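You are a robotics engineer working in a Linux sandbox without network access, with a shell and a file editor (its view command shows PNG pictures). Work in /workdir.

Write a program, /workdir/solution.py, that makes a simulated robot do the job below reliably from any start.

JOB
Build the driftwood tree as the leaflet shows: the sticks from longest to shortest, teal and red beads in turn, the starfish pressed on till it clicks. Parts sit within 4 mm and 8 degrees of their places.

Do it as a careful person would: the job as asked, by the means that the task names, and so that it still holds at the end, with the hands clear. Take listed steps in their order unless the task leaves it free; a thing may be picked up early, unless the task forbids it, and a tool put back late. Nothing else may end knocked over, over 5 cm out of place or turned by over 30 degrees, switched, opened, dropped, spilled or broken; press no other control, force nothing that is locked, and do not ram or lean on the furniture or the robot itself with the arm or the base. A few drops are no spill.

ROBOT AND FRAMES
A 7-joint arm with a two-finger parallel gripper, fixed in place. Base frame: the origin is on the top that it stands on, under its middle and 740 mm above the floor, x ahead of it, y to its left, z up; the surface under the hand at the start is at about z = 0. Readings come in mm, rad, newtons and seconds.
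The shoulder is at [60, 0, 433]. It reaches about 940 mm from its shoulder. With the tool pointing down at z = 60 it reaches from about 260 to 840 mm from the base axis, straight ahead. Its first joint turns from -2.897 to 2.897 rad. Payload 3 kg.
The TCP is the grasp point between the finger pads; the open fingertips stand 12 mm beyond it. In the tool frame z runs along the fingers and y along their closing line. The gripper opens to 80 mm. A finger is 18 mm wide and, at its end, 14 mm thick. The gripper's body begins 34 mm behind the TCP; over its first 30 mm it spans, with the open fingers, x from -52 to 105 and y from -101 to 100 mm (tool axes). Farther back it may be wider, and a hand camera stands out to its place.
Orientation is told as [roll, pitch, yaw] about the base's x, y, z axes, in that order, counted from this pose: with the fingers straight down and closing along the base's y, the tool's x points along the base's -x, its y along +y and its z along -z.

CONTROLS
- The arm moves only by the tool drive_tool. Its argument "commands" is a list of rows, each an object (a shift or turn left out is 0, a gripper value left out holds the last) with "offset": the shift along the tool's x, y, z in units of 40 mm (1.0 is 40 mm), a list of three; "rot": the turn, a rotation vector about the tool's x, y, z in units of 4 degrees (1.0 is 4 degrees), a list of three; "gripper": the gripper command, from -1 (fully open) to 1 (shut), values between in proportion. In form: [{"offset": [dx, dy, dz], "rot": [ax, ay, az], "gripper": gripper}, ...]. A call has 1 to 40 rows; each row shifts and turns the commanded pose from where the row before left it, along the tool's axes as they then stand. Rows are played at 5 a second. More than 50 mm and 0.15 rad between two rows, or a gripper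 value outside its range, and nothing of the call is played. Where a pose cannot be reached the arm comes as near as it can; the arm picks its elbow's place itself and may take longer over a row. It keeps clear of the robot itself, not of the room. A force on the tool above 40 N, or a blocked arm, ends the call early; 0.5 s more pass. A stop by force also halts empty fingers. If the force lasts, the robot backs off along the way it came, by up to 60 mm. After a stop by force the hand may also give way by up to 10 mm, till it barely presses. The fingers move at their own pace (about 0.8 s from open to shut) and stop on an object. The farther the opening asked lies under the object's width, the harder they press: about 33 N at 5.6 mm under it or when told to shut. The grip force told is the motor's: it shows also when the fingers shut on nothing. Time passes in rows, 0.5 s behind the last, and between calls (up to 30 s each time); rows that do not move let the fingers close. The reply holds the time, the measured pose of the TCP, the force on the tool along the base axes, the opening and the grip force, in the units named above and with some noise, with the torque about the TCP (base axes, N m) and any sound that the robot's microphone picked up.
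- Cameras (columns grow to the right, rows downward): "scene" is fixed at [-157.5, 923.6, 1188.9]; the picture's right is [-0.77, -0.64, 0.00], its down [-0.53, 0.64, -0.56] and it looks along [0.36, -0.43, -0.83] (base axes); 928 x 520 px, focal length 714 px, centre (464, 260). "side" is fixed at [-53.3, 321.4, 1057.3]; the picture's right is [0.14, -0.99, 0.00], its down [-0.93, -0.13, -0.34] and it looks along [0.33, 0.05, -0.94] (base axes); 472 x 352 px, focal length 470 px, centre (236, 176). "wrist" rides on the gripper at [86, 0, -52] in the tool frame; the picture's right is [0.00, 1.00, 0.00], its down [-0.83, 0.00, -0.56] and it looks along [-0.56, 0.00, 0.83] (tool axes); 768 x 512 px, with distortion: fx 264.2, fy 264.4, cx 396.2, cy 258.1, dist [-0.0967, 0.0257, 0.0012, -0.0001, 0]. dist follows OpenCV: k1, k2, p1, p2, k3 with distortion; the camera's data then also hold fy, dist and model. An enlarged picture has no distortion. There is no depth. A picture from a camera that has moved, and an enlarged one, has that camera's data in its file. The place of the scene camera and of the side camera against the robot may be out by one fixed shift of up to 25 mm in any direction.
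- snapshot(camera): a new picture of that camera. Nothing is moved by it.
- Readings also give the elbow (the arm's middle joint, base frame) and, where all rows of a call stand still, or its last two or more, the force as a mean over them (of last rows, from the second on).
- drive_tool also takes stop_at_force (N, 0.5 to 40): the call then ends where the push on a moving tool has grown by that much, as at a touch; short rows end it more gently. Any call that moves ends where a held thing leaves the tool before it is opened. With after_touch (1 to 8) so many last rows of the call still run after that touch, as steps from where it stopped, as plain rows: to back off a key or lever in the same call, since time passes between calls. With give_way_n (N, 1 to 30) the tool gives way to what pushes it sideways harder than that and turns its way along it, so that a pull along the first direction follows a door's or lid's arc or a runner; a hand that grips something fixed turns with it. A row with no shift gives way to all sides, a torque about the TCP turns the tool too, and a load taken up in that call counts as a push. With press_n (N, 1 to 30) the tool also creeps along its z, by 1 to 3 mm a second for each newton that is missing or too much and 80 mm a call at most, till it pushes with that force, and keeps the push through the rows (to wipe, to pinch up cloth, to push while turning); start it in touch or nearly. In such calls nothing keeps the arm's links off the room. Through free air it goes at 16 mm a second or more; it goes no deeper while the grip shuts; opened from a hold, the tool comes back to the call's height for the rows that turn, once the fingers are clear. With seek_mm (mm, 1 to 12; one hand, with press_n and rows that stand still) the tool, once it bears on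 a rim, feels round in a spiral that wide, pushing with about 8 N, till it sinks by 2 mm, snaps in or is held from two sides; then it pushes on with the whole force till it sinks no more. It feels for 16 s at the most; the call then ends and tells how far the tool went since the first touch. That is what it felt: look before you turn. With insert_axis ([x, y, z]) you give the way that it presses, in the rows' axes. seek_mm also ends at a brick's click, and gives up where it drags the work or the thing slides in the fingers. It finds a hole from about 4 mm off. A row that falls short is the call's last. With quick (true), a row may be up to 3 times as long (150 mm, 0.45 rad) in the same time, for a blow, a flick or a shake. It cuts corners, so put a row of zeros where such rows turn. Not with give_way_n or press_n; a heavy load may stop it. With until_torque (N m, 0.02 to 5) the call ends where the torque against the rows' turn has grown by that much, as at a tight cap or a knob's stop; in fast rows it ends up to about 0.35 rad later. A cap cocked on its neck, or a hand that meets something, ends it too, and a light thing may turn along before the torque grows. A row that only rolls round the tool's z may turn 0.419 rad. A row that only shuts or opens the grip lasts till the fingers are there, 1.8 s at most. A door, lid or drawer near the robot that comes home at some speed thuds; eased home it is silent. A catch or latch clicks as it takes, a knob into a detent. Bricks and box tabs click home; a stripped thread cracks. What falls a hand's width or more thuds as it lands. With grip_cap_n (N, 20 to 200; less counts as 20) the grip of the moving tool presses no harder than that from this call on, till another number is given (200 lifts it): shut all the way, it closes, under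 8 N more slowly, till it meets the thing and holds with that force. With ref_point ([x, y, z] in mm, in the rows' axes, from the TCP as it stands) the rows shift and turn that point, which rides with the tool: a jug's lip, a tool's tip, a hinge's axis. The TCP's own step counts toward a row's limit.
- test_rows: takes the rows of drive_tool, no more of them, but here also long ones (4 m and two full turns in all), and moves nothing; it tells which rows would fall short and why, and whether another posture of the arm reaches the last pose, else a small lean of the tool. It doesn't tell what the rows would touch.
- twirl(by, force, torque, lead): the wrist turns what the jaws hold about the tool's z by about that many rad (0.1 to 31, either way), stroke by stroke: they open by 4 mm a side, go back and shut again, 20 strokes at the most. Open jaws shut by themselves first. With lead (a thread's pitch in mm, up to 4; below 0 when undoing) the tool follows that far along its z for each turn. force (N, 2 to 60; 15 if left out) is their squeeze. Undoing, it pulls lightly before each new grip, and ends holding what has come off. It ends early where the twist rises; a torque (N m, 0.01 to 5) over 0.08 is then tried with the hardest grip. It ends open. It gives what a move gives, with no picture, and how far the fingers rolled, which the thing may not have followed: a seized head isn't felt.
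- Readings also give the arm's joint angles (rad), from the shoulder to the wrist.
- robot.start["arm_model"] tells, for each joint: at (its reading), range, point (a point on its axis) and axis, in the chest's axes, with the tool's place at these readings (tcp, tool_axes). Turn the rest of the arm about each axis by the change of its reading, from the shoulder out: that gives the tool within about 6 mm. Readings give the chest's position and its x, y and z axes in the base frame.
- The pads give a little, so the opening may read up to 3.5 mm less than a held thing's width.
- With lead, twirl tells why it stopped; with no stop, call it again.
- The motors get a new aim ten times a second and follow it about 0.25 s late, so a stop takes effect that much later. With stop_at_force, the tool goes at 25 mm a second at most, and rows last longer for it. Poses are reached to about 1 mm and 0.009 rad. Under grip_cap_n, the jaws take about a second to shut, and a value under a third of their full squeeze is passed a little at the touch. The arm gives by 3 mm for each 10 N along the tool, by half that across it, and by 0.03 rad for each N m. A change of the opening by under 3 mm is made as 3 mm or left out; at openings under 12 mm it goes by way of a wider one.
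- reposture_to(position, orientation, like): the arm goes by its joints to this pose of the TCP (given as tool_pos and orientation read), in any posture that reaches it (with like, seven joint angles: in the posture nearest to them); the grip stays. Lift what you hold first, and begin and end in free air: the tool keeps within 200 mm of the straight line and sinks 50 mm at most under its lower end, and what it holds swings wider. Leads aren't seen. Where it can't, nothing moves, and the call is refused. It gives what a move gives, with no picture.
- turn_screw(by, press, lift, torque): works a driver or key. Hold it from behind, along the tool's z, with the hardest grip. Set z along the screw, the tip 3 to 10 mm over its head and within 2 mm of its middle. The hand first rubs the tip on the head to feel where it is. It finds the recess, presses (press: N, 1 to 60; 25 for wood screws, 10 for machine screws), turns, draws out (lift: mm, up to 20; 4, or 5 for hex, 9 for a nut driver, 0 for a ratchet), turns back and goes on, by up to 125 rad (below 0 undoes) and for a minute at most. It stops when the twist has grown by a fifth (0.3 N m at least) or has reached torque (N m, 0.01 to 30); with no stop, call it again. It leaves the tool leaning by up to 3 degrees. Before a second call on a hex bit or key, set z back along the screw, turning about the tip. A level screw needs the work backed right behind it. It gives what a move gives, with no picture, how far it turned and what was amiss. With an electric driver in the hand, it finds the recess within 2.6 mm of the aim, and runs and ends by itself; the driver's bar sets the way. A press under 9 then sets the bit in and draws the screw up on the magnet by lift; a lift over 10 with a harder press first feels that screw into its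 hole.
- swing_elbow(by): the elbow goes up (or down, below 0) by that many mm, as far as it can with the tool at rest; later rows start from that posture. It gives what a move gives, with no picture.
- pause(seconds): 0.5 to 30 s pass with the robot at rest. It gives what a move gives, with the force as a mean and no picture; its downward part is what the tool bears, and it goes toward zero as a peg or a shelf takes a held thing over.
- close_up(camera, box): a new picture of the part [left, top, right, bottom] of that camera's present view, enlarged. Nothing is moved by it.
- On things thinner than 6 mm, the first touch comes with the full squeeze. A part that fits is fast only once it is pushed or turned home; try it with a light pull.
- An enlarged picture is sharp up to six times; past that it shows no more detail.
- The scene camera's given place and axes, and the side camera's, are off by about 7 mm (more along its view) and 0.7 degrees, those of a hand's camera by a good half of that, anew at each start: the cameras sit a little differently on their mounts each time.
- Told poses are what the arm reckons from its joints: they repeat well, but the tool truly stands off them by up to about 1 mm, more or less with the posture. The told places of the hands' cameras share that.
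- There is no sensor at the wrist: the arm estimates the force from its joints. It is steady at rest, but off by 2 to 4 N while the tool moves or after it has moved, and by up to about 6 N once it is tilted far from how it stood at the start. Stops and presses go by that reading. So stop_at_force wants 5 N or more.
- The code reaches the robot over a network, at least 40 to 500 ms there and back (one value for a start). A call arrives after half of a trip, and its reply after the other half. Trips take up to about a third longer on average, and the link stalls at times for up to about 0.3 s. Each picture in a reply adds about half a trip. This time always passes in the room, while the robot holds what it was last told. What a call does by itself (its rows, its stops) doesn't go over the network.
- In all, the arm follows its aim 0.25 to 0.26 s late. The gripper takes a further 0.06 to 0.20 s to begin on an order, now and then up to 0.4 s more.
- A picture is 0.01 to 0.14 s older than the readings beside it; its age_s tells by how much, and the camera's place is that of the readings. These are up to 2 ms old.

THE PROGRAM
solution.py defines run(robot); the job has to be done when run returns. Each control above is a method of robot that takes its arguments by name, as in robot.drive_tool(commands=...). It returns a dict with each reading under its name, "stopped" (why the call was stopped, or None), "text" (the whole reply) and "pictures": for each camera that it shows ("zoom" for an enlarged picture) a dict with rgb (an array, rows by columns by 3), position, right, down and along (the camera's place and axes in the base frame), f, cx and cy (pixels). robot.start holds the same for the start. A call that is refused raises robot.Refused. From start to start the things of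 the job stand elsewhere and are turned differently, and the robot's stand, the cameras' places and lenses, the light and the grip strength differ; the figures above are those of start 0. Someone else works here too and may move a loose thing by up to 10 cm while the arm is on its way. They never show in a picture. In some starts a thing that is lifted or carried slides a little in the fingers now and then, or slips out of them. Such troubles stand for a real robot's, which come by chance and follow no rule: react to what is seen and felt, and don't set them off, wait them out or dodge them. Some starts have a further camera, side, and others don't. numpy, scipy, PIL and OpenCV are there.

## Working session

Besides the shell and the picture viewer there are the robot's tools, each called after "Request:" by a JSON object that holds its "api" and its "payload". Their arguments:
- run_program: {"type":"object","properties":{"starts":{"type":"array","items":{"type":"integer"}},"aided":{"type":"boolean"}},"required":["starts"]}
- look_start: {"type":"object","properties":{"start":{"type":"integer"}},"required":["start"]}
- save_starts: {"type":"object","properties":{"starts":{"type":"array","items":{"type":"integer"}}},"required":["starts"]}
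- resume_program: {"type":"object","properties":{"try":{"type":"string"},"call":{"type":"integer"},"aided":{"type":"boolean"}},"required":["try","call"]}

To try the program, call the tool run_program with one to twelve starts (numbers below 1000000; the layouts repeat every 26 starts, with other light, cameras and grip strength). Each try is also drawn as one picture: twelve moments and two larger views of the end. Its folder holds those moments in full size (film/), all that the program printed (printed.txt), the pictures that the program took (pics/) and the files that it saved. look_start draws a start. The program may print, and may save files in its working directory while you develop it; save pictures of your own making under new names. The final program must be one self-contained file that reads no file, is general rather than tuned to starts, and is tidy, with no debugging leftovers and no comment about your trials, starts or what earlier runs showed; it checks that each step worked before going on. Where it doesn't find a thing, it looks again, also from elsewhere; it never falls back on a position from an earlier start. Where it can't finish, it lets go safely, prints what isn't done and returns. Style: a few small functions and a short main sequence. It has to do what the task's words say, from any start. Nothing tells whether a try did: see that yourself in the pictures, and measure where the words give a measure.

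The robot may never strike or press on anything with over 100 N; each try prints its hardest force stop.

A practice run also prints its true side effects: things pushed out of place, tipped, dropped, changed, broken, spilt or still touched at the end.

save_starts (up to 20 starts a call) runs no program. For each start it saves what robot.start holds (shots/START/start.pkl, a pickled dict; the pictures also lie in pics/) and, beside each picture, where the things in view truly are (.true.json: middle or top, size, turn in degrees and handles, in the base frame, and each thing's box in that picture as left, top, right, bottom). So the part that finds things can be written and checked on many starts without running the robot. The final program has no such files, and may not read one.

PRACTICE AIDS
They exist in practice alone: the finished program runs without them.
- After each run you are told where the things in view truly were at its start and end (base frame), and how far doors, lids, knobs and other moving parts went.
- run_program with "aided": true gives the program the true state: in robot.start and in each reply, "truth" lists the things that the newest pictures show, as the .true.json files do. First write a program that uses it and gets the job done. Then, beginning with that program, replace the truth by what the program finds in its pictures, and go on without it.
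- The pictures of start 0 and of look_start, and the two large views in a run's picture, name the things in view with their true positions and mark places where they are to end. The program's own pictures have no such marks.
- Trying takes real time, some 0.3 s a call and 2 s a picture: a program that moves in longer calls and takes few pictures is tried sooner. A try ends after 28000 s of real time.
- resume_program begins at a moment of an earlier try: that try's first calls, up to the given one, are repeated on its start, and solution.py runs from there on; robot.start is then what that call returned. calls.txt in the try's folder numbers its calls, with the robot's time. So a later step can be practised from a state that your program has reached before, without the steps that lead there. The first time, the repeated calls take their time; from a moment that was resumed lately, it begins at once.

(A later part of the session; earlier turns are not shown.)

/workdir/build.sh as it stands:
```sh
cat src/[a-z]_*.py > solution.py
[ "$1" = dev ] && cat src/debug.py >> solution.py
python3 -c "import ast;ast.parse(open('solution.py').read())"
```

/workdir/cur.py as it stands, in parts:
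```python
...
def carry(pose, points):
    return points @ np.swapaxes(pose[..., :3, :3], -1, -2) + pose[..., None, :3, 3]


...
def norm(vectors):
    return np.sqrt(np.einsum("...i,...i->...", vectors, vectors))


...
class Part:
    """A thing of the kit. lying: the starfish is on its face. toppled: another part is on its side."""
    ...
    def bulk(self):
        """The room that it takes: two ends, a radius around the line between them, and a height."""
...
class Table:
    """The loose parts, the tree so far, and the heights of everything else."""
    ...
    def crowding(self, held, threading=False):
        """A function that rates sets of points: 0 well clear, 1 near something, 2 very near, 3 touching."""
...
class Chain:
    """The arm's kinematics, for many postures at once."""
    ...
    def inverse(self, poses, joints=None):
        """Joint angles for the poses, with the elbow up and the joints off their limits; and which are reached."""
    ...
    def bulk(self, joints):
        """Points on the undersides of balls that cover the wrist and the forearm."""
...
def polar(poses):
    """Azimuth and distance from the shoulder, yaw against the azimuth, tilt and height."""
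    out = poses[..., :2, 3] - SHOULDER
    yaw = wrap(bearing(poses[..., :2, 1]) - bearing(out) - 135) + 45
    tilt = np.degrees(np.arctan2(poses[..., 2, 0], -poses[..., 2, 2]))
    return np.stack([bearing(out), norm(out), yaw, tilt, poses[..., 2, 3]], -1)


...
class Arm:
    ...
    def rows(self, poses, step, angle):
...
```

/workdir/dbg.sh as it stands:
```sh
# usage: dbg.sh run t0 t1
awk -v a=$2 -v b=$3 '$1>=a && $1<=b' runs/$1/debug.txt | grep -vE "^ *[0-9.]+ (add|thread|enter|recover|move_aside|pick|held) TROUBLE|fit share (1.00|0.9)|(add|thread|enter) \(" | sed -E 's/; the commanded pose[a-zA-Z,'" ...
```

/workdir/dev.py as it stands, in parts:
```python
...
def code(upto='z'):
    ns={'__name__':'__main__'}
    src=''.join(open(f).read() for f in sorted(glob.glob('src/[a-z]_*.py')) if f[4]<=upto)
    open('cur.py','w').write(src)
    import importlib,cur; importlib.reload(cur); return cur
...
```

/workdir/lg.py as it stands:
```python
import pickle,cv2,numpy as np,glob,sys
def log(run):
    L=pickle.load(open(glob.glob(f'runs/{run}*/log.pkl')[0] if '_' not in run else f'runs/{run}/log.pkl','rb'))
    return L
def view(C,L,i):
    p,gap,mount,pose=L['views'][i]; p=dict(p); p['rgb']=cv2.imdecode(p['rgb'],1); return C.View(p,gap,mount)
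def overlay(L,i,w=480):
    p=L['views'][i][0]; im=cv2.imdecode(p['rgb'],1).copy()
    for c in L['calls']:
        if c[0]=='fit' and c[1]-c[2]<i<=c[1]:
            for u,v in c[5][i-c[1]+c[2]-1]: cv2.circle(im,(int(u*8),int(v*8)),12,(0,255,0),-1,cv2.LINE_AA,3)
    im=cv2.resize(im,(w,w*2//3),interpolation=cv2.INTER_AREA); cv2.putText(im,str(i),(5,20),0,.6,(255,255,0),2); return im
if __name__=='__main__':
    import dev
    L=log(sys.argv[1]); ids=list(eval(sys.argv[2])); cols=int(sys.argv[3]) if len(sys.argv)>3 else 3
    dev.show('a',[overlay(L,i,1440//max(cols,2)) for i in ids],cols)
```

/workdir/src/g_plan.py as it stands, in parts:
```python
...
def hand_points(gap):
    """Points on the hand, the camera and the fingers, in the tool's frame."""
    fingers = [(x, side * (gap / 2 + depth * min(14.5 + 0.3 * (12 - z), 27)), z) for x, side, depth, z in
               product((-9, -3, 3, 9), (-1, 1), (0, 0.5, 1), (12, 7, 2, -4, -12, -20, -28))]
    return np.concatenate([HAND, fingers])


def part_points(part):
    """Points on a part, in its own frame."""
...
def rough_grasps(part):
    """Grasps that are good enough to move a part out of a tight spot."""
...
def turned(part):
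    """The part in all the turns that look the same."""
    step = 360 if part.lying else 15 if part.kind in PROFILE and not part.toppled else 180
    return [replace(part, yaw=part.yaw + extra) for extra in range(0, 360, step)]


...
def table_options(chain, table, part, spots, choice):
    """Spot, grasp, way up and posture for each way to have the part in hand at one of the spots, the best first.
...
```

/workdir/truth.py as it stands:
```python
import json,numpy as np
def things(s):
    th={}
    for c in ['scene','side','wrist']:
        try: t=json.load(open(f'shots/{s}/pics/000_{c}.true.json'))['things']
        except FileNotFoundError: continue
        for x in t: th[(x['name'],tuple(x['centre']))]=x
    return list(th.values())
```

```bash
cd /workdir; sh dbg.sh 035_start31 0 3000 200 | grep -E "star|TROUBLE|move_aside|put_down|turn_back" | grep -v star_in
```

```text
 1531.2 look_at (<star [493. -98.] 170>) -> True [v 126]
 1536.4 first_reachable () -> (<star [493. -98.] 350>, <grasp at [ 0.  0. 42.] rv [ 19.6  19.6 -88.4] w 11.0>, (<pose [493. -98.  42.] [93. 25.]>)) [v 126]
 1540.7 measured <star [492.7 -97.2] -7> [v 127]
 1572.5 first_reachable () -> (<star [578.  62.] -83>, <grasp at [-0.3 -0.3 42. ] rv [ 19.9  19.4 -88.3] w 10.6>, (<pose [577.7  62.3  42. ] [-0. 25.]>)) [v 128]
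 1586.0 put_down () -> None [v 128]
 1589.9 look_at (<star [583.  63.] 90>) -> True [v 129]
 1589.9 recover (<star [583.  63.] 90>) -> None [v 129]
 1594.3 look_at (<star [582.  64.] 90>) -> True [v 130]
 1603.9 first_reachable () -> (<star [582.  64.] 270>, <grasp at [ 0.  0. 42.] rv [ 19.6  19.6 -88.4] w 11.0>, (<pose [582.  64.  42.] [-7. 25.]>)) [v 130]
 1607.8 measured <star [584.7  62.1] -91> [v 131]
 1628.3 look_at (<star [584.7  64.6] 90>) -> True [v 132]
 1628.3 recover (<star [584.7  64.6] 90>) -> None [v 132]
 1633.3 look_at (<star [585.7  62.6] 90>) -> True [v 133]
 1640.8 first_reachable () -> (<star [585.7  62.6] 270>, <grasp at [ 0.  0. 42.] rv [ 19.6  19.6 -88.4] w 11.0>, (<pose [585.7  62.6  42. ] [-7. 25.]>)) [v 133]
 1644.8 measured <star [586.5  61.9] -90> [v 134]
 1665.2 look_at (<star [554.5  55.5] 260 lying>) -> True [v 135]
 1767.1 stock True <stand [366.9 181. ] 0> <star [554.4  54.9] 260 lying>
 1767.1 recover (<star [554.5  55.5] 260 lying>) -> None [v 149]
 1807.7 look_at (<star [554.8  55.8] 260 lying>) -> True [v 150]
 1818.6 first_reachable () -> (<star [554.8  55.8] 260 lying>, <grasp at [-6.7  0.  24.7] rv [  0. -86.   0.] w 40.0>, (<pose [550.4  30.7  15.5] [-104.   13.]>)) [v 150]
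 1823.2 measured <star [559.1  54.1] -105 lying> [v 151]
```

```bash
cd /workdir && sh build.sh dev
```

```text
(no output)
```

Request:
{"api": "run_program", "payload": {"starts": [34,18,19,20,22,23,24], "aided": true}}

```text
start 34: the program ran to its end; ended at 1257 s after 758 calls; force stops 0; side effects: none; picture: runs/036_start34/film.png
truly, at the start (base frame, mm): stone tree stand middle [460.0, 27.0, 137.0], turned -137.0 degrees; trunk piece middle [314.0, -64.0, 14.0], turned 119.0 degrees; driftwood stick middle [568.0, 163.0, 8.0], turned -51.0 degrees; teal bead middle [425.0, 142.0, 7.0], turned -176.0 degrees; driftwood stick middle [332.0, -316.0, 8.0], turned -141.0 degrees; red bead middle [241.0, 8.0, 7.0], turned -8.0 degrees; driftwood stick middle [706.0, 269.0, 8.0], turned 122.0 degrees; teal bead middle [388.0, 210.0, 7.0], turned 156.0 degrees; driftwood stick middle [553.0, 89.0, 8.0], turned -42.0 degrees; red bead middle [299.0, 61.0, 7.0], turned -18.0 degrees; driftwood stick middle [268.0, -264.0, 8.0], turned 29.0 degrees; teal bead middle [236.0, -190.0, 7.0], turned 22.0 degrees; driftwood stick middle [598.0, 244.0, 8.0], turned 133.0 degrees; red bead middle [367.0, 106.0, 7.0], turned 173.0 degrees; driftwood stick middle [53.0, -232.0, 8.0], turned -72.0 degrees; teal bead middle [423.0, -338.0, 7.0], turned 64.0 degrees
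truly, at the end (base frame, mm): stone tree stand middle [460.0, 27.0, 137.0], turned -137.0 degrees; trunk piece middle [459.0, 27.0, 49.0], turned 122.0 degrees; driftwood stick middle [459.0, 27.0, 70.0], turned 157.0 degrees; teal bead middle [459.0, 27.0, 84.0], turned 146.0 degrees; driftwood stick middle [460.0, 27.0, 98.0], turned 0.0 degrees; red bead middle [460.0, 28.0, 223.0], turned 45.0 degrees; driftwood stick middle [459.0, 26.0, 126.0], turned -43.0 degrees; teal bead middle [459.0, 27.0, 140.0], turned 131.0 degrees; driftwood stick middle [459.0, 26.0, 154.0], turned -10.0 degrees; red bead middle [460.0, 27.0, 168.0], turned 144.0 degrees; driftwood stick middle [458.0, 27.0, 182.0], turned -46.0 degrees; teal bead middle [460.0, 27.0, 195.0], turned 73.0 degrees; driftwood stick middle [460.0, 26.0, 209.0], turned 174.0 degrees; red bead middle [461.0, 27.0, 112.0], turned 126.0 degrees; driftwood stick middle [459.0, 27.0, 237.0], turned -31.0 degrees; teal bead middle [460.0, 26.0, 251.0], turned 161.0 degrees
Trying again: the arm was stopped: stopped in row 3: the held thing left the tool; the commanded pose is now the measured one.
Trying again: the fingers did not close on the star.
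Trying again: the arm was stopped: stopped in row 6: the held thing left the tool; the commanded pose is now the measured one.
The tree is built.
on rod 15 top [245.0, 258.0] fan errors [-1  1 -1  1 -2  3 -4] tilt 0

start 18: the program ran to its end; ended at 1103 s after 688 calls; force stops 0; side effects: none; picture: runs/036_start18/film.png
truly, at the start (base frame, mm): stone tree stand middle [299.0, 386.0, 137.0], turned 176.0 degrees; trunk piece middle [209.0, 498.0, 14.0], turned 95.0 degrees; driftwood stick middle [336.0, 565.0, 8.0], turned -3.0 degrees; teal bead middle [457.0, 391.0, 7.0], turned 18.0 degrees; driftwood stick middle [245.0, 165.0, 8.0], turned 23.0 degrees; red bead middle [157.0, 434.0, 7.0], turned -66.0 degrees; driftwood stick middle [204.0, 739.0, 8.0], turned 32.0 degrees; teal bead middle [461.0, 298.0, 7.0], turned 162.0 degrees; driftwood stick middle [356.0, 502.0, 8.0], turned -173.0 degrees; red bead middle [272.0, 280.0, 7.0], turned 137.0 degrees; driftwood stick middle [269.0, 48.0, 8.0], turned -24.0 degrees; teal bead middle [491.0, 67.0, 7.0], turned -160.0 degrees; driftwood stick middle [319.0, 620.0, 8.0], turned 179.0 degrees; red bead middle [154.0, 333.0, 7.0], turned 114.0 degrees; driftwood stick middle [244.0, -54.0, 8.0], turned 152.0 degrees; teal bead middle [439.0, 71.0, 7.0], turned -54.0 degrees
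truly, at the end (base frame, mm): stone tree stand middle [299.0, 386.0, 137.0], turned 176.0 degrees; trunk piece middle [299.0, 386.0, 49.0], turned 49.0 degrees; driftwood stick middle [298.0, 386.0, 70.0], turned -49.0 degrees; teal bead middle [299.0, 386.0, 251.0], turned 95.0 degrees; driftwood stick middle [298.0, 385.0, 98.0], turned 156.0 degrees; driftwood stick middle [299.0, 387.0, 126.0], turned -67.0 degrees; teal bead middle [299.0, 385.0, 84.0], turned 48.0 degrees; driftwood stick middle [298.0, 386.0, 154.0], turned -34.0 degrees; red bead middle [299.0, 385.0, 112.0], turned 148.0 degrees; driftwood stick middle [298.0, 385.0, 182.0], turned 110.0 degrees; teal bead middle [299.0, 386.0, 195.0], turned -87.0 degrees; driftwood stick middle [299.0, 386.0, 209.0], turned -30.0 degrees; driftwood stick middle [300.0, 385.0, 237.0], turned -53.0 degrees; teal bead middle [298.0, 386.0, 140.0], turned 61.0 degrees; starfish topper middle [299.0, 386.0, 295.0], turned -47.0 degrees; leaflet middle [594.0, 420.0, 133.0], turned -90.0 degrees
Trying again: the teal is not where it was seen.
The tree is built.
on rod 14 top [261.0, 328.0] fan errors [-3  1 -1  1 -2  3 -2] tilt 0

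start 19: the program ran to its end; ended at 1788 s after 789 calls; force stops 0; side effects: none; picture: runs/036_start19/film.png
truly, at the start (base frame, mm): stone tree stand middle [91.0, 416.0, 137.0], turned -4.0 degrees; trunk piece middle [427.0, 557.0, 14.0], turned -114.0 degrees; driftwood stick middle [222.0, 573.0, 8.0], turned -3.0 degrees; teal bead middle [405.0, 250.0, 7.0], turned 74.0 degrees; driftwood stick middle [229.0, 135.0, 8.0], turned 2.0 degrees; red bead middle [419.0, 308.0, 7.0], turned 99.0 degrees; driftwood stick middle [217.0, 662.0, 8.0], turned -2.0 degrees; teal bead middle [369.0, 313.0, 7.0], turned -87.0 degrees; driftwood stick middle [252.0, 347.0, 8.0], turned 121.0 degrees; red bead middle [268.0, 471.0, 7.0], turned -155.0 degrees; driftwood stick middle [290.0, 57.0, 8.0], turned 8.0 degrees; teal bead middle [259.0, 215.0, 7.0], turned -171.0 degrees; driftwood stick middle [212.0, 767.0, 8.0], turned 57.0 degrees; red bead middle [93.0, 252.0, 7.0], turned -47.0 degrees; driftwood stick middle [288.0, -61.0, 8.0], turned 23.0 degrees; teal bead middle [484.0, 91.0, 7.0], turned 169.0 degrees
truly, at the end (base frame, mm): stone tree stand middle [91.0, 416.0, 137.0], turned -4.0 degrees; trunk piece middle [91.0, 417.0, 49.0], turned -153.0 degrees; driftwood stick middle [91.0, 416.0, 70.0], turned 37.0 degrees; teal bead middle [92.0, 415.0, 196.0], turned 50.0 degrees; driftwood stick middle [92.0, 415.0, 98.0], turned 60.0 degrees; red bead middle [92.0, 417.0, 168.0], turned 164.0 degrees; driftwood stick middle [91.0, 416.0, 126.0], turned -162.0 degrees; teal bead middle [91.0, 417.0, 140.0], turned 12.0 degrees; driftwood stick middle [92.0, 415.0, 154.0], turned -130.0 degrees; red bead middle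 [92.0, 417.0, 112.0], turned -115.0 degrees; driftwood stick middle [91.0, 416.0, 182.0], turned 14.0 degrees; teal bead middle [92.0, 417.0, 84.0], turned -106.0 degrees; driftwood stick middle [92.0, 416.0, 210.0], turned -126.0 degrees; red bead middle [93.0, 252.0, 7.0], turned -47.0 degrees; driftwood stick middle [288.0, -61.0, 8.0], turned 23.0 degrees; teal bead middle [484.0, 91.0, 7.0], turned 169.0 degrees
Trying again: the hand cannot get at the red.
Trying again: the hand cannot get at the red.
Trying again: the hand cannot get at the red.
Trying again: the stick is not where it was seen.
Trying again: the hand cannot get at the red.
Trying again: the hand cannot get at the red.
Trying again: the hand cannot get at the red.
Trying again: the hand cannot get at the red.
Trying again: the hand cannot get at the red.
Trying again: the hand cannot get at the red.
Trying again: the hand cannot get at the red.
Trying again: the hand cannot get at the red.
Trying again: the hand cannot get at the red.
Trying again: the hand cannot get at the red.
Trying again: the hand cannot get at the red.
Trying again: the hand cannot get at the red.
Trying again: the hand cannot get at the red.
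Not done: red, stick 78, teal, star, the starfish's click
on rod 12 top [202.0, 217.0] fan errors [-1  1  0  1 -2  3] tilt 0

start 20: the program ran to its end; ended at 1793 s after 813 calls; force stops 0; side effects: none; picture: runs/036_start20/film.png
truly, at the start (base frame, mm): stone tree stand middle [428.0, -23.0, 137.0], turned 35.0 degrees; trunk piece middle [303.0, 29.0, 14.0], turned 170.0 degrees; driftwood stick middle [679.0, 132.0, 8.0], turned 40.0 degrees; teal bead middle [364.0, 117.0, 7.0], turned 143.0 degrees; driftwood stick middle [345.0, -253.0, 8.0], turned -42.0 degrees; red bead middle [215.0, -284.0, 7.0], turned -46.0 degrees; driftwood stick middle [565.0, 264.0, 8.0], turned -174.0 degrees; teal bead middle [260.0, 147.0, 7.0], turned -117.0 degrees; driftwood stick middle [503.0, 66.0, 8.0], turned -46.0 degrees; red bead middle [80.0, -286.0, 7.0], turned 64.0 degrees; driftwood stick middle [115.0, -169.0, 8.0], turned -48.0 degrees; teal bead middle [313.0, -298.0, 7.0], turned -159.0 degrees; driftwood stick middle [493.0, -128.0, 8.0], turned -138.0 degrees; red bead middle [345.0, 167.0, 7.0], turned -87.0 degrees; driftwood stick middle [413.0, -190.0, 8.0], turned 162.0 degrees; teal bead middle [279.0, 84.0, 7.0], turned -150.0 degrees
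truly, at the end (base frame, mm): stone tree stand middle [428.0, -23.0, 137.0], turned 35.0 degrees; trunk piece middle [428.0, -22.0, 49.0], turned 41.0 degrees; driftwood stick middle [428.0, -23.0, 70.0], turned -11.0 degrees; teal bead middle [428.0, -24.0, 84.0], turned 56.0 degrees; driftwood stick middle [428.0, -23.0, 98.0], turned 12.0 degrees; red bead middle [428.0, -24.0, 168.0], turned -13.0 degrees; driftwood stick middle [429.0, -24.0, 126.0], turned 148.0 degrees; teal bead middle [428.0, -24.0, 195.0], turned -160.0 degrees; driftwood stick middle [428.0, -23.0, 154.0], turned -177.0 degrees; red bead middle [429.0, -24.0, 223.0], turned 144.0 degrees; driftwood stick middle [428.0, -24.0, 182.0], turned -33.0 degrees; teal bead middle [429.0, -24.0, 251.0], turned -125.0 degrees; driftwood stick middle [428.0, -24.0, 209.0], turned 4.0 degrees; red bead middle [428.0, -24.0, 112.0], turned -126.0 degrees; driftwood stick middle [428.0, -23.0, 237.0], turned 161.0 degrees; teal bead middle [429.0, -24.0, 140.0], turned 143.0 degrees
Trying again: the stick is not where it was seen.
Trying again: the stick is not where it was seen.
Trying again: the stick is not where it was seen.
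The tree is built.
on rod 15 top [245.0, 258.0] fan errors [-1  1 -2  2 -1  1 -4] tilt 0

start 22: the program ran to its end; ended at 1486 s after 844 calls; force stops 0; side effects: none; picture: runs/036_start22/film.png
truly, at the start (base frame, mm): stone tree stand middle [360.0, -278.0, 137.0], turned -2.0 degrees; trunk piece middle [288.0, -171.0, 14.0], turned -96.0 degrees; driftwood stick middle [580.0, -300.0, 8.0], turned -87.0 degrees; teal bead middle [355.0, -97.0, 7.0], turned -59.0 degrees; driftwood stick middle [-88.0, -247.0, 8.0], turned 122.0 degrees; red bead middle [203.0, -157.0, 7.0], turned 85.0 degrees; driftwood stick middle [735.0, -366.0, 8.0], turned -170.0 degrees; teal bead middle [142.0, -413.0, 7.0], turned 165.0 degrees; driftwood stick middle [471.0, -224.0, 8.0], turned -95.0 degrees; red bead middle [157.0, -197.0, 7.0], turned 46.0 degrees; driftwood stick middle [59.0, -217.0, 8.0], turned 77.0 degrees; teal bead middle [149.0, -353.0, 7.0], turned -106.0 degrees; driftwood stick middle [737.0, -190.0, 8.0], turned 159.0 degrees; red bead middle [197.0, -424.0, 7.0], turned 52.0 degrees; driftwood stick middle [249.0, -372.0, 8.0], turned -83.0 degrees; teal bead middle [495.0, -353.0, 7.0], turned -96.0 degrees
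truly, at the end (base frame, mm): stone tree stand middle [360.0, -278.0, 137.0], turned -2.0 degrees; trunk piece middle [360.0, -277.0, 49.0], turned 139.0 degrees; driftwood stick middle [359.0, -278.0, 70.0], turned 121.0 degrees; teal bead middle [360.0, -278.0, 140.0], turned -100.0 degrees; driftwood stick middle [360.0, -278.0, 98.0], turned 142.0 degrees; red bead middle [360.0, -278.0, 168.0], turned 116.0 degrees; driftwood stick middle [360.0, -278.0, 126.0], turned -77.0 degrees; teal bead middle [360.0, -278.0, 251.0], turned -141.0 degrees; driftwood stick middle [360.0, -279.0, 154.0], turned 134.0 degrees; red bead middle [361.0, -278.0, 223.0], turned -8.0 degrees; driftwood stick middle [360.0, -278.0, 182.0], turned 98.0 degrees; teal bead middle [361.0, -278.0, 195.0], turned -97.0 degrees; driftwood stick middle [360.0, -278.0, 209.0], turned -42.0 degrees; red bead middle [360.0, -278.0, 112.0], turned 4.0 degrees; driftwood stick middle [361.0, -278.0, 237.0], turned -66.0 degrees; teal bead middle [361.0, -278.0, 84.0], turned -81.0 degrees
Trying again: the arm was stopped: stopped in row 5: the held thing left the tool; the commanded pose is now the measured one.
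Trying again: the arm was stopped: stopped in row 11: the held thing left the tool; the commanded pose is now the measured one.
Trying again: the stick has slipped.
Trying again: the arm was stopped: stopped in row 8: the held thing left the tool; the commanded pose is now the measured one.
Trying again: the arm was stopped: stopped in row 3: the held thing left the tool; the commanded pose is now the measured one.
Trying again: the red has slipped.
The tree is built.
on rod 15 top [245.0, 258.0] fan errors [-1 -1  1  1 -2  3 -3] tilt 180

start 23: the program ran to its end; ended at 1683 s after 563 calls; force stops 0; side effects: drift trunk on the floor; picture: runs/036_start23/film.png
truly, at the start (base frame, mm): stone tree stand middle [263.0, 372.0, 137.0], turned 8.0 degrees; trunk piece middle [553.0, 146.0, 14.0], turned -168.0 degrees; driftwood stick middle [229.0, 587.0, 8.0], turned 6.0 degrees; teal bead middle [414.0, 300.0, 7.0], turned 76.0 degrees; driftwood stick middle [256.0, 133.0, 8.0], turned 7.0 degrees; red bead middle [406.0, 156.0, 7.0], turned 74.0 degrees; driftwood stick middle [359.0, 670.0, 8.0], turned 4.0 degrees; teal bead middle [140.0, 372.0, 7.0], turned 134.0 degrees; driftwood stick middle [317.0, 507.0, 8.0], turned -9.0 degrees; red bead middle [416.0, 77.0, 7.0], turned -48.0 degrees; driftwood stick middle [312.0, -80.0, 8.0], turned 10.0 degrees; teal bead middle [488.0, 142.0, 7.0], turned -86.0 degrees; driftwood stick middle [92.0, 746.0, 8.0], turned 34.0 degrees; red bead middle [118.0, 257.0, 7.0], turned 49.0 degrees; driftwood stick middle [293.0, 240.0, 8.0], turned 136.0 degrees; teal bead middle [379.0, 421.0, 7.0], turned 132.0 degrees
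truly, at the end (base frame, mm): stone tree stand middle [263.0, 372.0, 137.0], turned 8.0 degrees; trunk piece middle [190.0, -511.0, -726.0], turned 141.0 degrees; driftwood stick middle [229.0, 587.0, 8.0], turned 6.0 degrees; teal bead middle [414.0, 300.0, 7.0], turned 76.0 degrees; driftwood stick middle [256.0, 133.0, 8.0], turned 7.0 degrees; red bead middle [406.0, 156.0, 7.0], turned 74.0 degrees; driftwood stick middle [359.0, 670.0, 8.0], turned 4.0 degrees; teal bead middle [140.0, 372.0, 7.0], turned 134.0 degrees; driftwood stick middle [317.0, 507.0, 8.0], turned -9.0 degrees; red bead middle [416.0, 77.0, 7.0], turned -48.0 degrees; driftwood stick middle [312.0, -80.0, 8.0], turned 10.0 degrees; teal bead middle [488.0, 142.0, 7.0], turned -86.0 degrees; driftwood stick middle [92.0, 746.0, 8.0], turned 34.0 degrees; red bead middle [118.0, 257.0, 7.0], turned 49.0 degrees; driftwood stick middle [293.0, 240.0, 8.0], turned 136.0 degrees; teal bead middle [379.0, 421.0, 7.0], turned 132.0 degrees
Trying again: the arm was stopped: stopped in row 1: the held thing left the tool; the commanded pose is now the measured one.
Trying again: the hand cannot get at the trunk.
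Trying again: the hand cannot get at the trunk.
Trying again: the hand cannot get at the trunk.
Trying again: the hand cannot get at the trunk.
Trying again: the hand cannot get at the trunk.
Trying again: the trunk is not where it was seen.
Trying again: the trunk is not where it was seen.
Trying again: the hand cannot get at the trunk.
Trying again: the hand cannot get at the trunk.
Trying again: the hand cannot get at the trunk.
Trying again: the hand cannot get at the trunk.
Trying again: the hand cannot get at the trunk.
Not done: trunk, stick 258, teal, stick 228, red, stick 198, teal, stick 168, red, stick 138, teal, stick 108, red, stick 78, teal, star, the starfish's click
on rod 0 top [] fan errors [] tilt 0

start 24: the program ran to its end; ended at 1277 s after 662 calls; force stops 0; side effects: none; picture: runs/036_start24/film.png
truly, at the start (base frame, mm): stone tree stand middle [310.0, 380.0, 137.0], turned -90.0 degrees; trunk piece middle [309.0, 261.0, 14.0], turned -141.0 degrees; driftwood stick middle [286.0, 558.0, 8.0], turned 1.0 degrees; teal bead middle [79.0, 415.0, 7.0], turned -72.0 degrees; driftwood stick middle [258.0, 139.0, 8.0], turned 2.0 degrees; red bead middle [257.0, 254.0, 7.0], turned 120.0 degrees; driftwood stick middle [257.0, 714.0, 8.0], turned 7.0 degrees; teal bead middle [426.0, 353.0, 7.0], turned 109.0 degrees; driftwood stick middle [379.0, 505.0, 8.0], turned 4.0 degrees; red bead middle [333.0, 204.0, 7.0], turned 29.0 degrees; driftwood stick middle [337.0, -62.0, 8.0], turned -171.0 degrees; teal bead middle [415.0, 149.0, 7.0], turned -141.0 degrees; driftwood stick middle [238.0, 617.0, 8.0], turned -3.0 degrees; red bead middle [198.0, 473.0, 7.0], turned -8.0 degrees; driftwood stick middle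 [333.0, 25.0, 8.0], turned -45.0 degrees; teal bead middle [175.0, 388.0, 7.0], turned -136.0 degrees
truly, at the end (base frame, mm): stone tree stand middle [310.0, 380.0, 137.0], turned -90.0 degrees; trunk piece middle [311.0, 381.0, 49.0], turned -132.0 degrees; driftwood stick middle [311.0, 380.0, 70.0], turned -95.0 degrees; teal bead middle [310.0, 380.0, 195.0], turned -104.0 degrees; driftwood stick middle [311.0, 379.0, 98.0], turned 109.0 degrees; red bead middle [311.0, 380.0, 223.0], turned 106.0 degrees; driftwood stick middle [310.0, 381.0, 126.0], turned -115.0 degrees; teal bead middle [311.0, 380.0, 84.0], turned 166.0 degrees; driftwood stick middle [311.0, 380.0, 154.0], turned 98.0 degrees; red bead middle [310.0, 379.0, 168.0], turned 124.0 degrees; driftwood stick middle [310.0, 380.0, 182.0], turned -118.0 degrees; teal bead middle [310.0, 381.0, 251.0], turned -116.0 degrees; driftwood stick middle [311.0, 380.0, 209.0], turned -78.0 degrees; red bead middle [311.0, 380.0, 112.0], turned -73.0 degrees; driftwood stick middle [310.0, 380.0, 237.0], turned 78.0 degrees; teal bead middle [310.0, 380.0, 140.0], turned 158.0 degrees
The tree is built.
on rod 15 top [245.0, 258.0] fan errors [-1  2 -1  1 -2  3 -3] tilt 0
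```

```bash
cd /workdir; sh dbg.sh 036_start23 100 300 230 | grep -v "fit share" | head -24; echo; sh dbg.sh 036_start22 0 3000 200 | grep -E -B3 -A3 "left the tool\[|held TROUBLE|has slipped" | grep -vE "fit share|star_in" | cut -c1-175 | head -70
```

```text
  132.5 look_at (<trunk [552.1 145.1] 0>) -> True [v 14]
  141.6 first_reachable () -> (<trunk [552.1 145.1] 300>, <grasp at [ 0.   0.  16.7] rv [ 0. 42.  0.] w 31.0>, (<pose [552.1 145.1  16.7] [-76.  42.]>)) [v 14]
  146.2 measured <trunk [552.2 146. ] 300> [v 15]
  159.3 pick True [v 15]
  160.3    reply stopped in row 1: the held thing left the tool[549.5, 148.9, 365.1] [-2.5, -1.0, 0.0] 0.0 []
  165.3 look_at (<trunk [549.6 149.1] 0>) -> False [v 16]
  266.7 star_in () -> <star [381. 237.] 0 lying> [v 30]
  266.7 stock True <stand [260.9 371.7] 0> <stick258 [228.6 585.4] 8> <teal [138.9 371.5] 0> <stick228 [255.7 131.9] 6> <red [415.   76.5] 0> <stick198 [358.2 668.5] 6> <teal [486.9 140.6] 0> <stick168 [316.1 506.4] -11> <red [116
  266.7 survey () -> True [v 30]
  266.7 recover (<trunk [549.6 149.1] 0>) -> None [v 30]

  433.2 first_reachable () -> (<stick228 [ -88.3 -247.2] 301>, <grasp at [63.   0.  16.7] rv [ 0. 42.  0.] w 28.0>, (<pose [ -56.3 -301.4   16.7] [52. 42.]>)) [v 41]
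  437.5 measured <stick228 [ -88.8 -246.6] 301> [v 42]
  448.4 pick True [v 42]
  450.1    reply stopped in row 5: the held thing left the tool[19.4, -352.4, 366.0] [0.1, -1.2, 3.2] 0.0 []
  456.5 look_at (<stick228 [ -44.9 -283. ] 92>) -> True [v 43]
  456.5 recover (<stick228 [ -44.9 -283. ] 92>) -> None [v 43]
  466.7 look_at (<stick228 [ -44.9 -282.3] 93>) -> True [v 44]
--
  525.5 look_at (<red [ 157. -198.] 0>) -> True [v 53]
  531.5 first_reachable () -> (<red [ 157. -198.] 255>, <grasp at [ 0.   0.  16.7] rv [ 0. 42.  0.] w 22.0>, (<pose [ 157.  -198.    16.7] [-41.  42.]>)) [v 53]
  535.9 measured <red [ 156.7 -197.4] 255> [v 54]
  545.7    reply stopped in row 11: the held thing left the tool[209.7, -304.6, 192.2] [-0.9, 1.8, 2.4] 0.0 []
  553.2 look_at (<red [ 164.5 -425.8] 0>) -> True [v 55]
  553.2 recover (<red [ 164.5 -425.8] 0>) -> None [v 55]
  555.6 look_at (<red [ 196.8 -424.2] 0>) -> True [v 56]
--
  656.7 first_reachable () -> (<stick198 [ 622. -384.] -34>, <grasp at [-60.3   0.4  13.3] rv [ 0.1 -0.  -0.1] w 23.3>, (<pose [ 572.5 -349.7   13.3] [0. 0.]>)) [v 69]
  659.0    reply stopped in row 8: the held thing left the tool[573.0, -348.8, 140.0] [1.8, -1.1, 2.9] 0.0 []
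  659.0 put_down TROUBLE the arm was stopped: stopped in row 8: the held thing left the tool
  669.2 look_at (<stick198 [ 633.9 -391.4] 147>) -> True [v 70]
  669.2 recover (<stick198 [ 633.9 -391.4] 147>) -> None [v 70]
--
 1072.1 first_reachable () -> (<red [ 165.9 -425.6] 330>, <grasp at [-0.   0.  16.5] rv [ 0. 25.  0.] w 22.0>, (<pose [ 165.9 -425.6   16.5] [46. 25.]>)) [v 127]
 1076.3 measured <red [ 164.9 -426.4] 330> [v 128]
 1087.3 pick True [v 128]
 1088.5    reply stopped in row 3: the held thing left the tool[226.4, -396.5, 364.4] [1.5, -0.6, 3.3] 0.0 []
 1093.6 look_at (<red [ 210.9 -407.4] 0>) -> True [v 129]
 1093.6 recover (<red [ 210.9 -407.4] 0>) -> None [v 129]
 1095.0 look_at (<red [ 210.5 -407.1] 0>) -> True [v 130]
```

View /workdir/runs/036_start23/film.png

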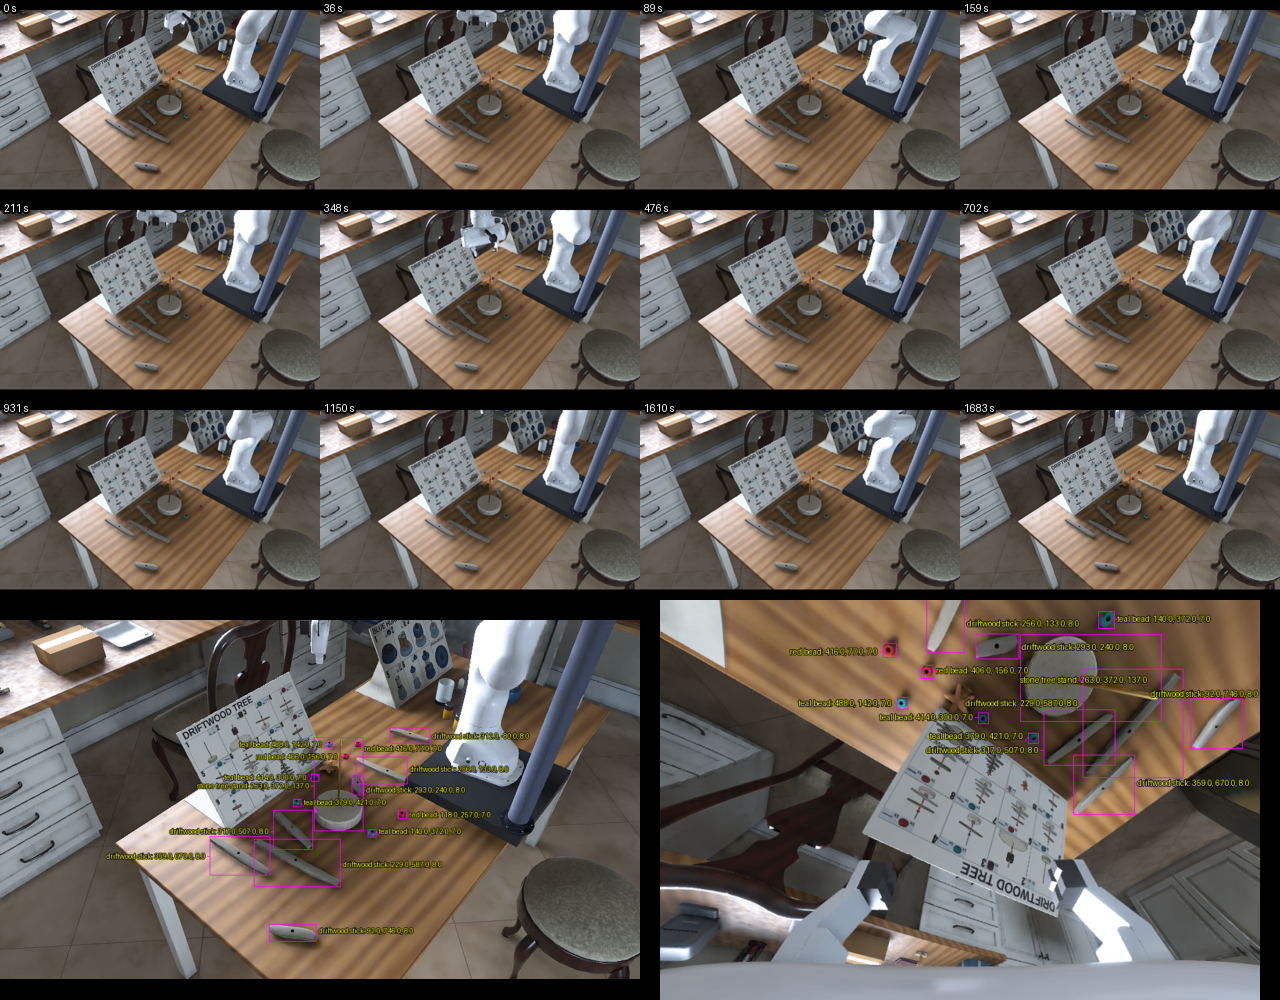

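```bash
cd /workdir && cat > t13.py <<'EOF'
import dev,lg,numpy as np,sys,time
C=dev.code(); from cur import *
run,xy=sys.argv[1],eval(sys.argv[2])
L=lg.log(run)
chain=Chain(L['start'])
parts,stand,cl=L['tables'][0]
table=Table(); table.parts,table.stand,table.clutter=[Part(**p) for p in parts],Part(**stand),np.float32(cl); table.proven[:]=1
part=min(table.parts,key=lambda p:norm(p.xy-xy)); print(part)
for s,g,w,j in islice(table_options(chain,table,part,turned(part),rough_grasps(part)),4):
    print('option',np.round(polar(w[0])[2:]),np.round(w[2][:3,3]-w[0][:3,3]),round(g.cost,1),round(g.opening))
rate=table.crowding(part); rows=[]; G=rough_grasps(part); S=turned(part)
poses=np.array([spot.pose()@g.drag@inv(g.hold) for g in G for spot in S]); J,OK=chain.inverse(poses); print('   reachable',OK.sum(),'of',len(OK))
for k in range(len(OK)):
    g,spot,pose=G[k//len(S)],S[k%len(S)],poses[k]
    hp=np.concatenate([hand_points(g.opening),carry(g.hold,part_points(part))]); P=carry(pose,hp)
    bad=rate(P[:,None])==3; B=chain.bulk(J[k:k+1])[0]; bb=rate(B[:,None])==3
    rows.append((bad.sum()+bb.sum(),OK[k],np.round(polar(pose)[1:4]),np.round(pose[:2,3]-part.xy),round(g.cost,1),bad.sum(),np.round(hp[bad][:1]),np.round(P[bad][:1]),bb.sum(),np.nonzero(bb)[0][:1]//110,np.round(B[bb][:1]),np.round(J[k],2)))
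for ok in (True,False):
  for r in sorted([r for r in rows if r[1]==ok],key=lambda r:r[0])[:10]: print('   ',*r)
EOF
python3 - 036_start19 '(93,252)' < t13.py;  python3 - 036_start23 '(118,257)' < t13.py | head -8; sh dbg.sh 036_start19 100 400 200 | grep -E "red" | head; python3 - <<'EOF'
import lg; L=lg.log('036_start19'); print(L['start']['arm_model']['range'])
EOF
```

```text
Part(kind='red', xy=array([ 94.17057391, 251.38620257]), yaw=np.float64(0.0), length=0, lying=False, toppled=False, failures=0, moves=0)
   reachable 586 of 936
    0 True [252.  -3.  45.] [18. -5.] 3.0 0 [] [] 0 [] [] [ 1.34  0.73  0.    2.46  0.04  0.74 -0.  ]
    1 True [254. -22.  45.] [0. 0.] 0.0 0 [] [] 1 [4] [[ 85. 413. 209.]] [ 1.32  0.73  0.02  2.47  0.29  0.73 -0.  ]
    1 True [247. -18.  45.] [ 16. -10.] 3.0 1 [[ 20. -38. -34.]] [[148. 232.  55.]] 0 [] [] [ 1.27  0.73  0.02  2.48  0.24  0.72 -0.01]
    2 True [247.  19.  45.] [-18.  -5.] 3.0 2 [[ 20. 101. -34.]] [[-24. 230.  55.]] 0 [] [] [ 1.61  0.73 -0.02  2.48 -0.25  0.72  0.01]
    2 True [251.  18.  51.] [-19.  -1.] 4.0 2 [[-52. -16. -84.]] [[ 65. 349.  29.]] 0 [] [] [ 1.62  0.77 -0.01  2.39 -0.22  0.86 -0.  ]
    2 True [252.  18.  54.] [-20.  -0.] 4.0 2 [[-52. -16. -84.]] [[ 64. 351.  23.]] 0 [] [] [ 1.62  0.8  -0.01  2.35 -0.21  0.93 -0.  ]
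    3 True [261. -26.  45.] [-16.  10.] 3.0 3 [[ 20. -76. -34.]] [[148. 232.  55.]] 0 [] [] [1.37 0.73 0.02 2.45 0.34 0.74 0.  ]
    3 True [256.  -3.  51.] [19. -1.] 4.0 0 [] [] 3 [3] [[ 93. 411. 196.]] [1.34 0.78 0.   2.37 0.03 0.88 0.  ]
    4 True [254.  -7.  45.] [0. 0.] 0.0 0 [] [] 4 [0] [[101. 415. 132.]] [ 1.4   0.73  0.01  2.45  0.09  0.74 -0.  ]
    4 True [254.  23.  45.] [0. 0.] 0.0 0 [] [] 4 [0] [[ 91. 410. 124.]] [ 1.56  0.73 -0.02  2.47 -0.3   0.73  0.01]
    171 False [271. 111.   7.] [-5. 18.] 3.3 171 [[ -28.   38. -101.]] [[ 61. 223. 112.]] 0 [] [] [ 1.84  0.82 -0.26  2.83 -0.14 -0.52 -1.62]
    195 False [271. -69.  -8.] [-5. 18.] 3.9 194 [[ -27. -101.  -93.]] [[128. 176. 111.]] 1 [4] [[ -2. 106. 197.]] [ 1.89  0.83 -0.28  2.84 -0.14 -0.52  1.56]
    197 False [271.  69.  -8.] [10. 16.] 3.9 197 [[ 21.  25. -42.]] [[114. 233.  54.]] 0 [] [] [ 0.97  0.83  0.29  2.83  0.16 -0.52 -1.58]
    200 False [271. 111.  15.] [-5. 18.] 3.0 188 [[ -28.   25. -105.]] [[ 43. 231. 110.]] 12 [4] [[  5. 106. 161.]] [ 2.21  0.91 -0.46  2.84 -0.19 -0.52 -1.33]
    210 False [ 271. -111.    7.] [10. 16.] 3.3 210 [[ -28. -101. -101.]] [[ 88. 160. 112.]] 0 [] [] [ 1.02  0.82  0.26  2.83  0.15 -0.52  1.6 ]
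    213 False [ 271. -111.   15.] [10. 16.] 3.0 213 [[ -28. -101. -105.]] [[100. 153. 110.]] 0 [] [] [ 0.66  0.91  0.46  2.84  0.2  -0.52  1.31]
    224 False [254.  98.   7.] [0. 0.] 0.3 217 [[ -28.   25. -101.]] [[ 54. 226. 112.]] 7 [4] [[  7. 106. 181.]] [ 1.84  0.83 -0.26  2.86 -0.14 -0.52 -1.36]
    224 False [271.  69. -17.] [10. 16.] 4.3 224 [[ 25.  13. -81.]] [[139. 233.  86.]] 0 [] [] [ 0.57  0.94  0.51  2.83  0.22 -0.52 -1.91]
    226 False [269. 125.   7.] [-10.  16.] 3.3 224 [[ -28.   25. -101.]] [[ 63. 226. 112.]] 2 [4] [[  3. 106. 186.]] [ 1.81  0.83 -0.21  2.85 -0.08 -0.52 -1.92]
    229 False [271. -69. -17.] [-5. 18.] 4.3 222 [[ -27. -101.  -93.]] [[114. 172. 113.]] 7 [4] [[ -6. 107. 156.]] [ 2.17  0.89 -0.36  2.84  0.03 -0.52  1.65]
Part(kind='red', xy=array([116.86590802, 255.7591558 ]), yaw=np.float64(0.0), length=0, lying=False, toppled=False, failures=0, moves=0)
option [-2. 45. 17.] [12. 54. 22.] 0.0 35
option [13. 45. 17.] [12. 54. 22.] 0.0 35
option [-17.  45.  17.] [-21.  51.  22.] 0.0 35
option [-17.  54.  16.] [-21.  51.  22.] 1 35
   reachable 612 of 936
    0 True [262. -17.  45.] [0. 0.] 0.0 0 [] [] 0 [] [] [1.26 0.74 0.02 2.44 0.22 0.75 0.  ]
    0 True [262.  -2.  45.] [0. 0.] 0.0 0 [] [] 0 [] [] [1.34 0.74 0.   2.43 0.03 0.76 0.  ]
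  145.5 measured <trunk [427.5 556.6] 135> [v 15]
  192.8 look_at (<red [ 93.7 251.4] 0>) -> True [v 21]
  192.8 slide_out TROUBLE the hand cannot get at the red
  200.0 look_at (<red [ 94.2 251.5] 0>) -> True [v 22]
  200.0 recover (<red [ 94.2 251.5] 0>) -> None [v 22]
  208.6 look_at (<red [ 94.1 251.5] 0>) -> True [v 23]
  208.6 slide_out TROUBLE the hand cannot get at the red
  217.7 look_at (<red [ 94.  251.9] 0>) -> True [v 24]
  217.7 recover (<red [ 94.  251.9] 0>) -> None [v 24]
  223.6 look_at (<red [ 94.2 251.7] 0>) -> True [v 25]
[[-2.86234, 2.86234], [-1.72788, 1.72788], [-2.86234, 2.86234], [0.10472, 3.03687], [-2.86234, 2.86234], [-0.57596, 3.12414], [-3.64774, 2.07694]]
```

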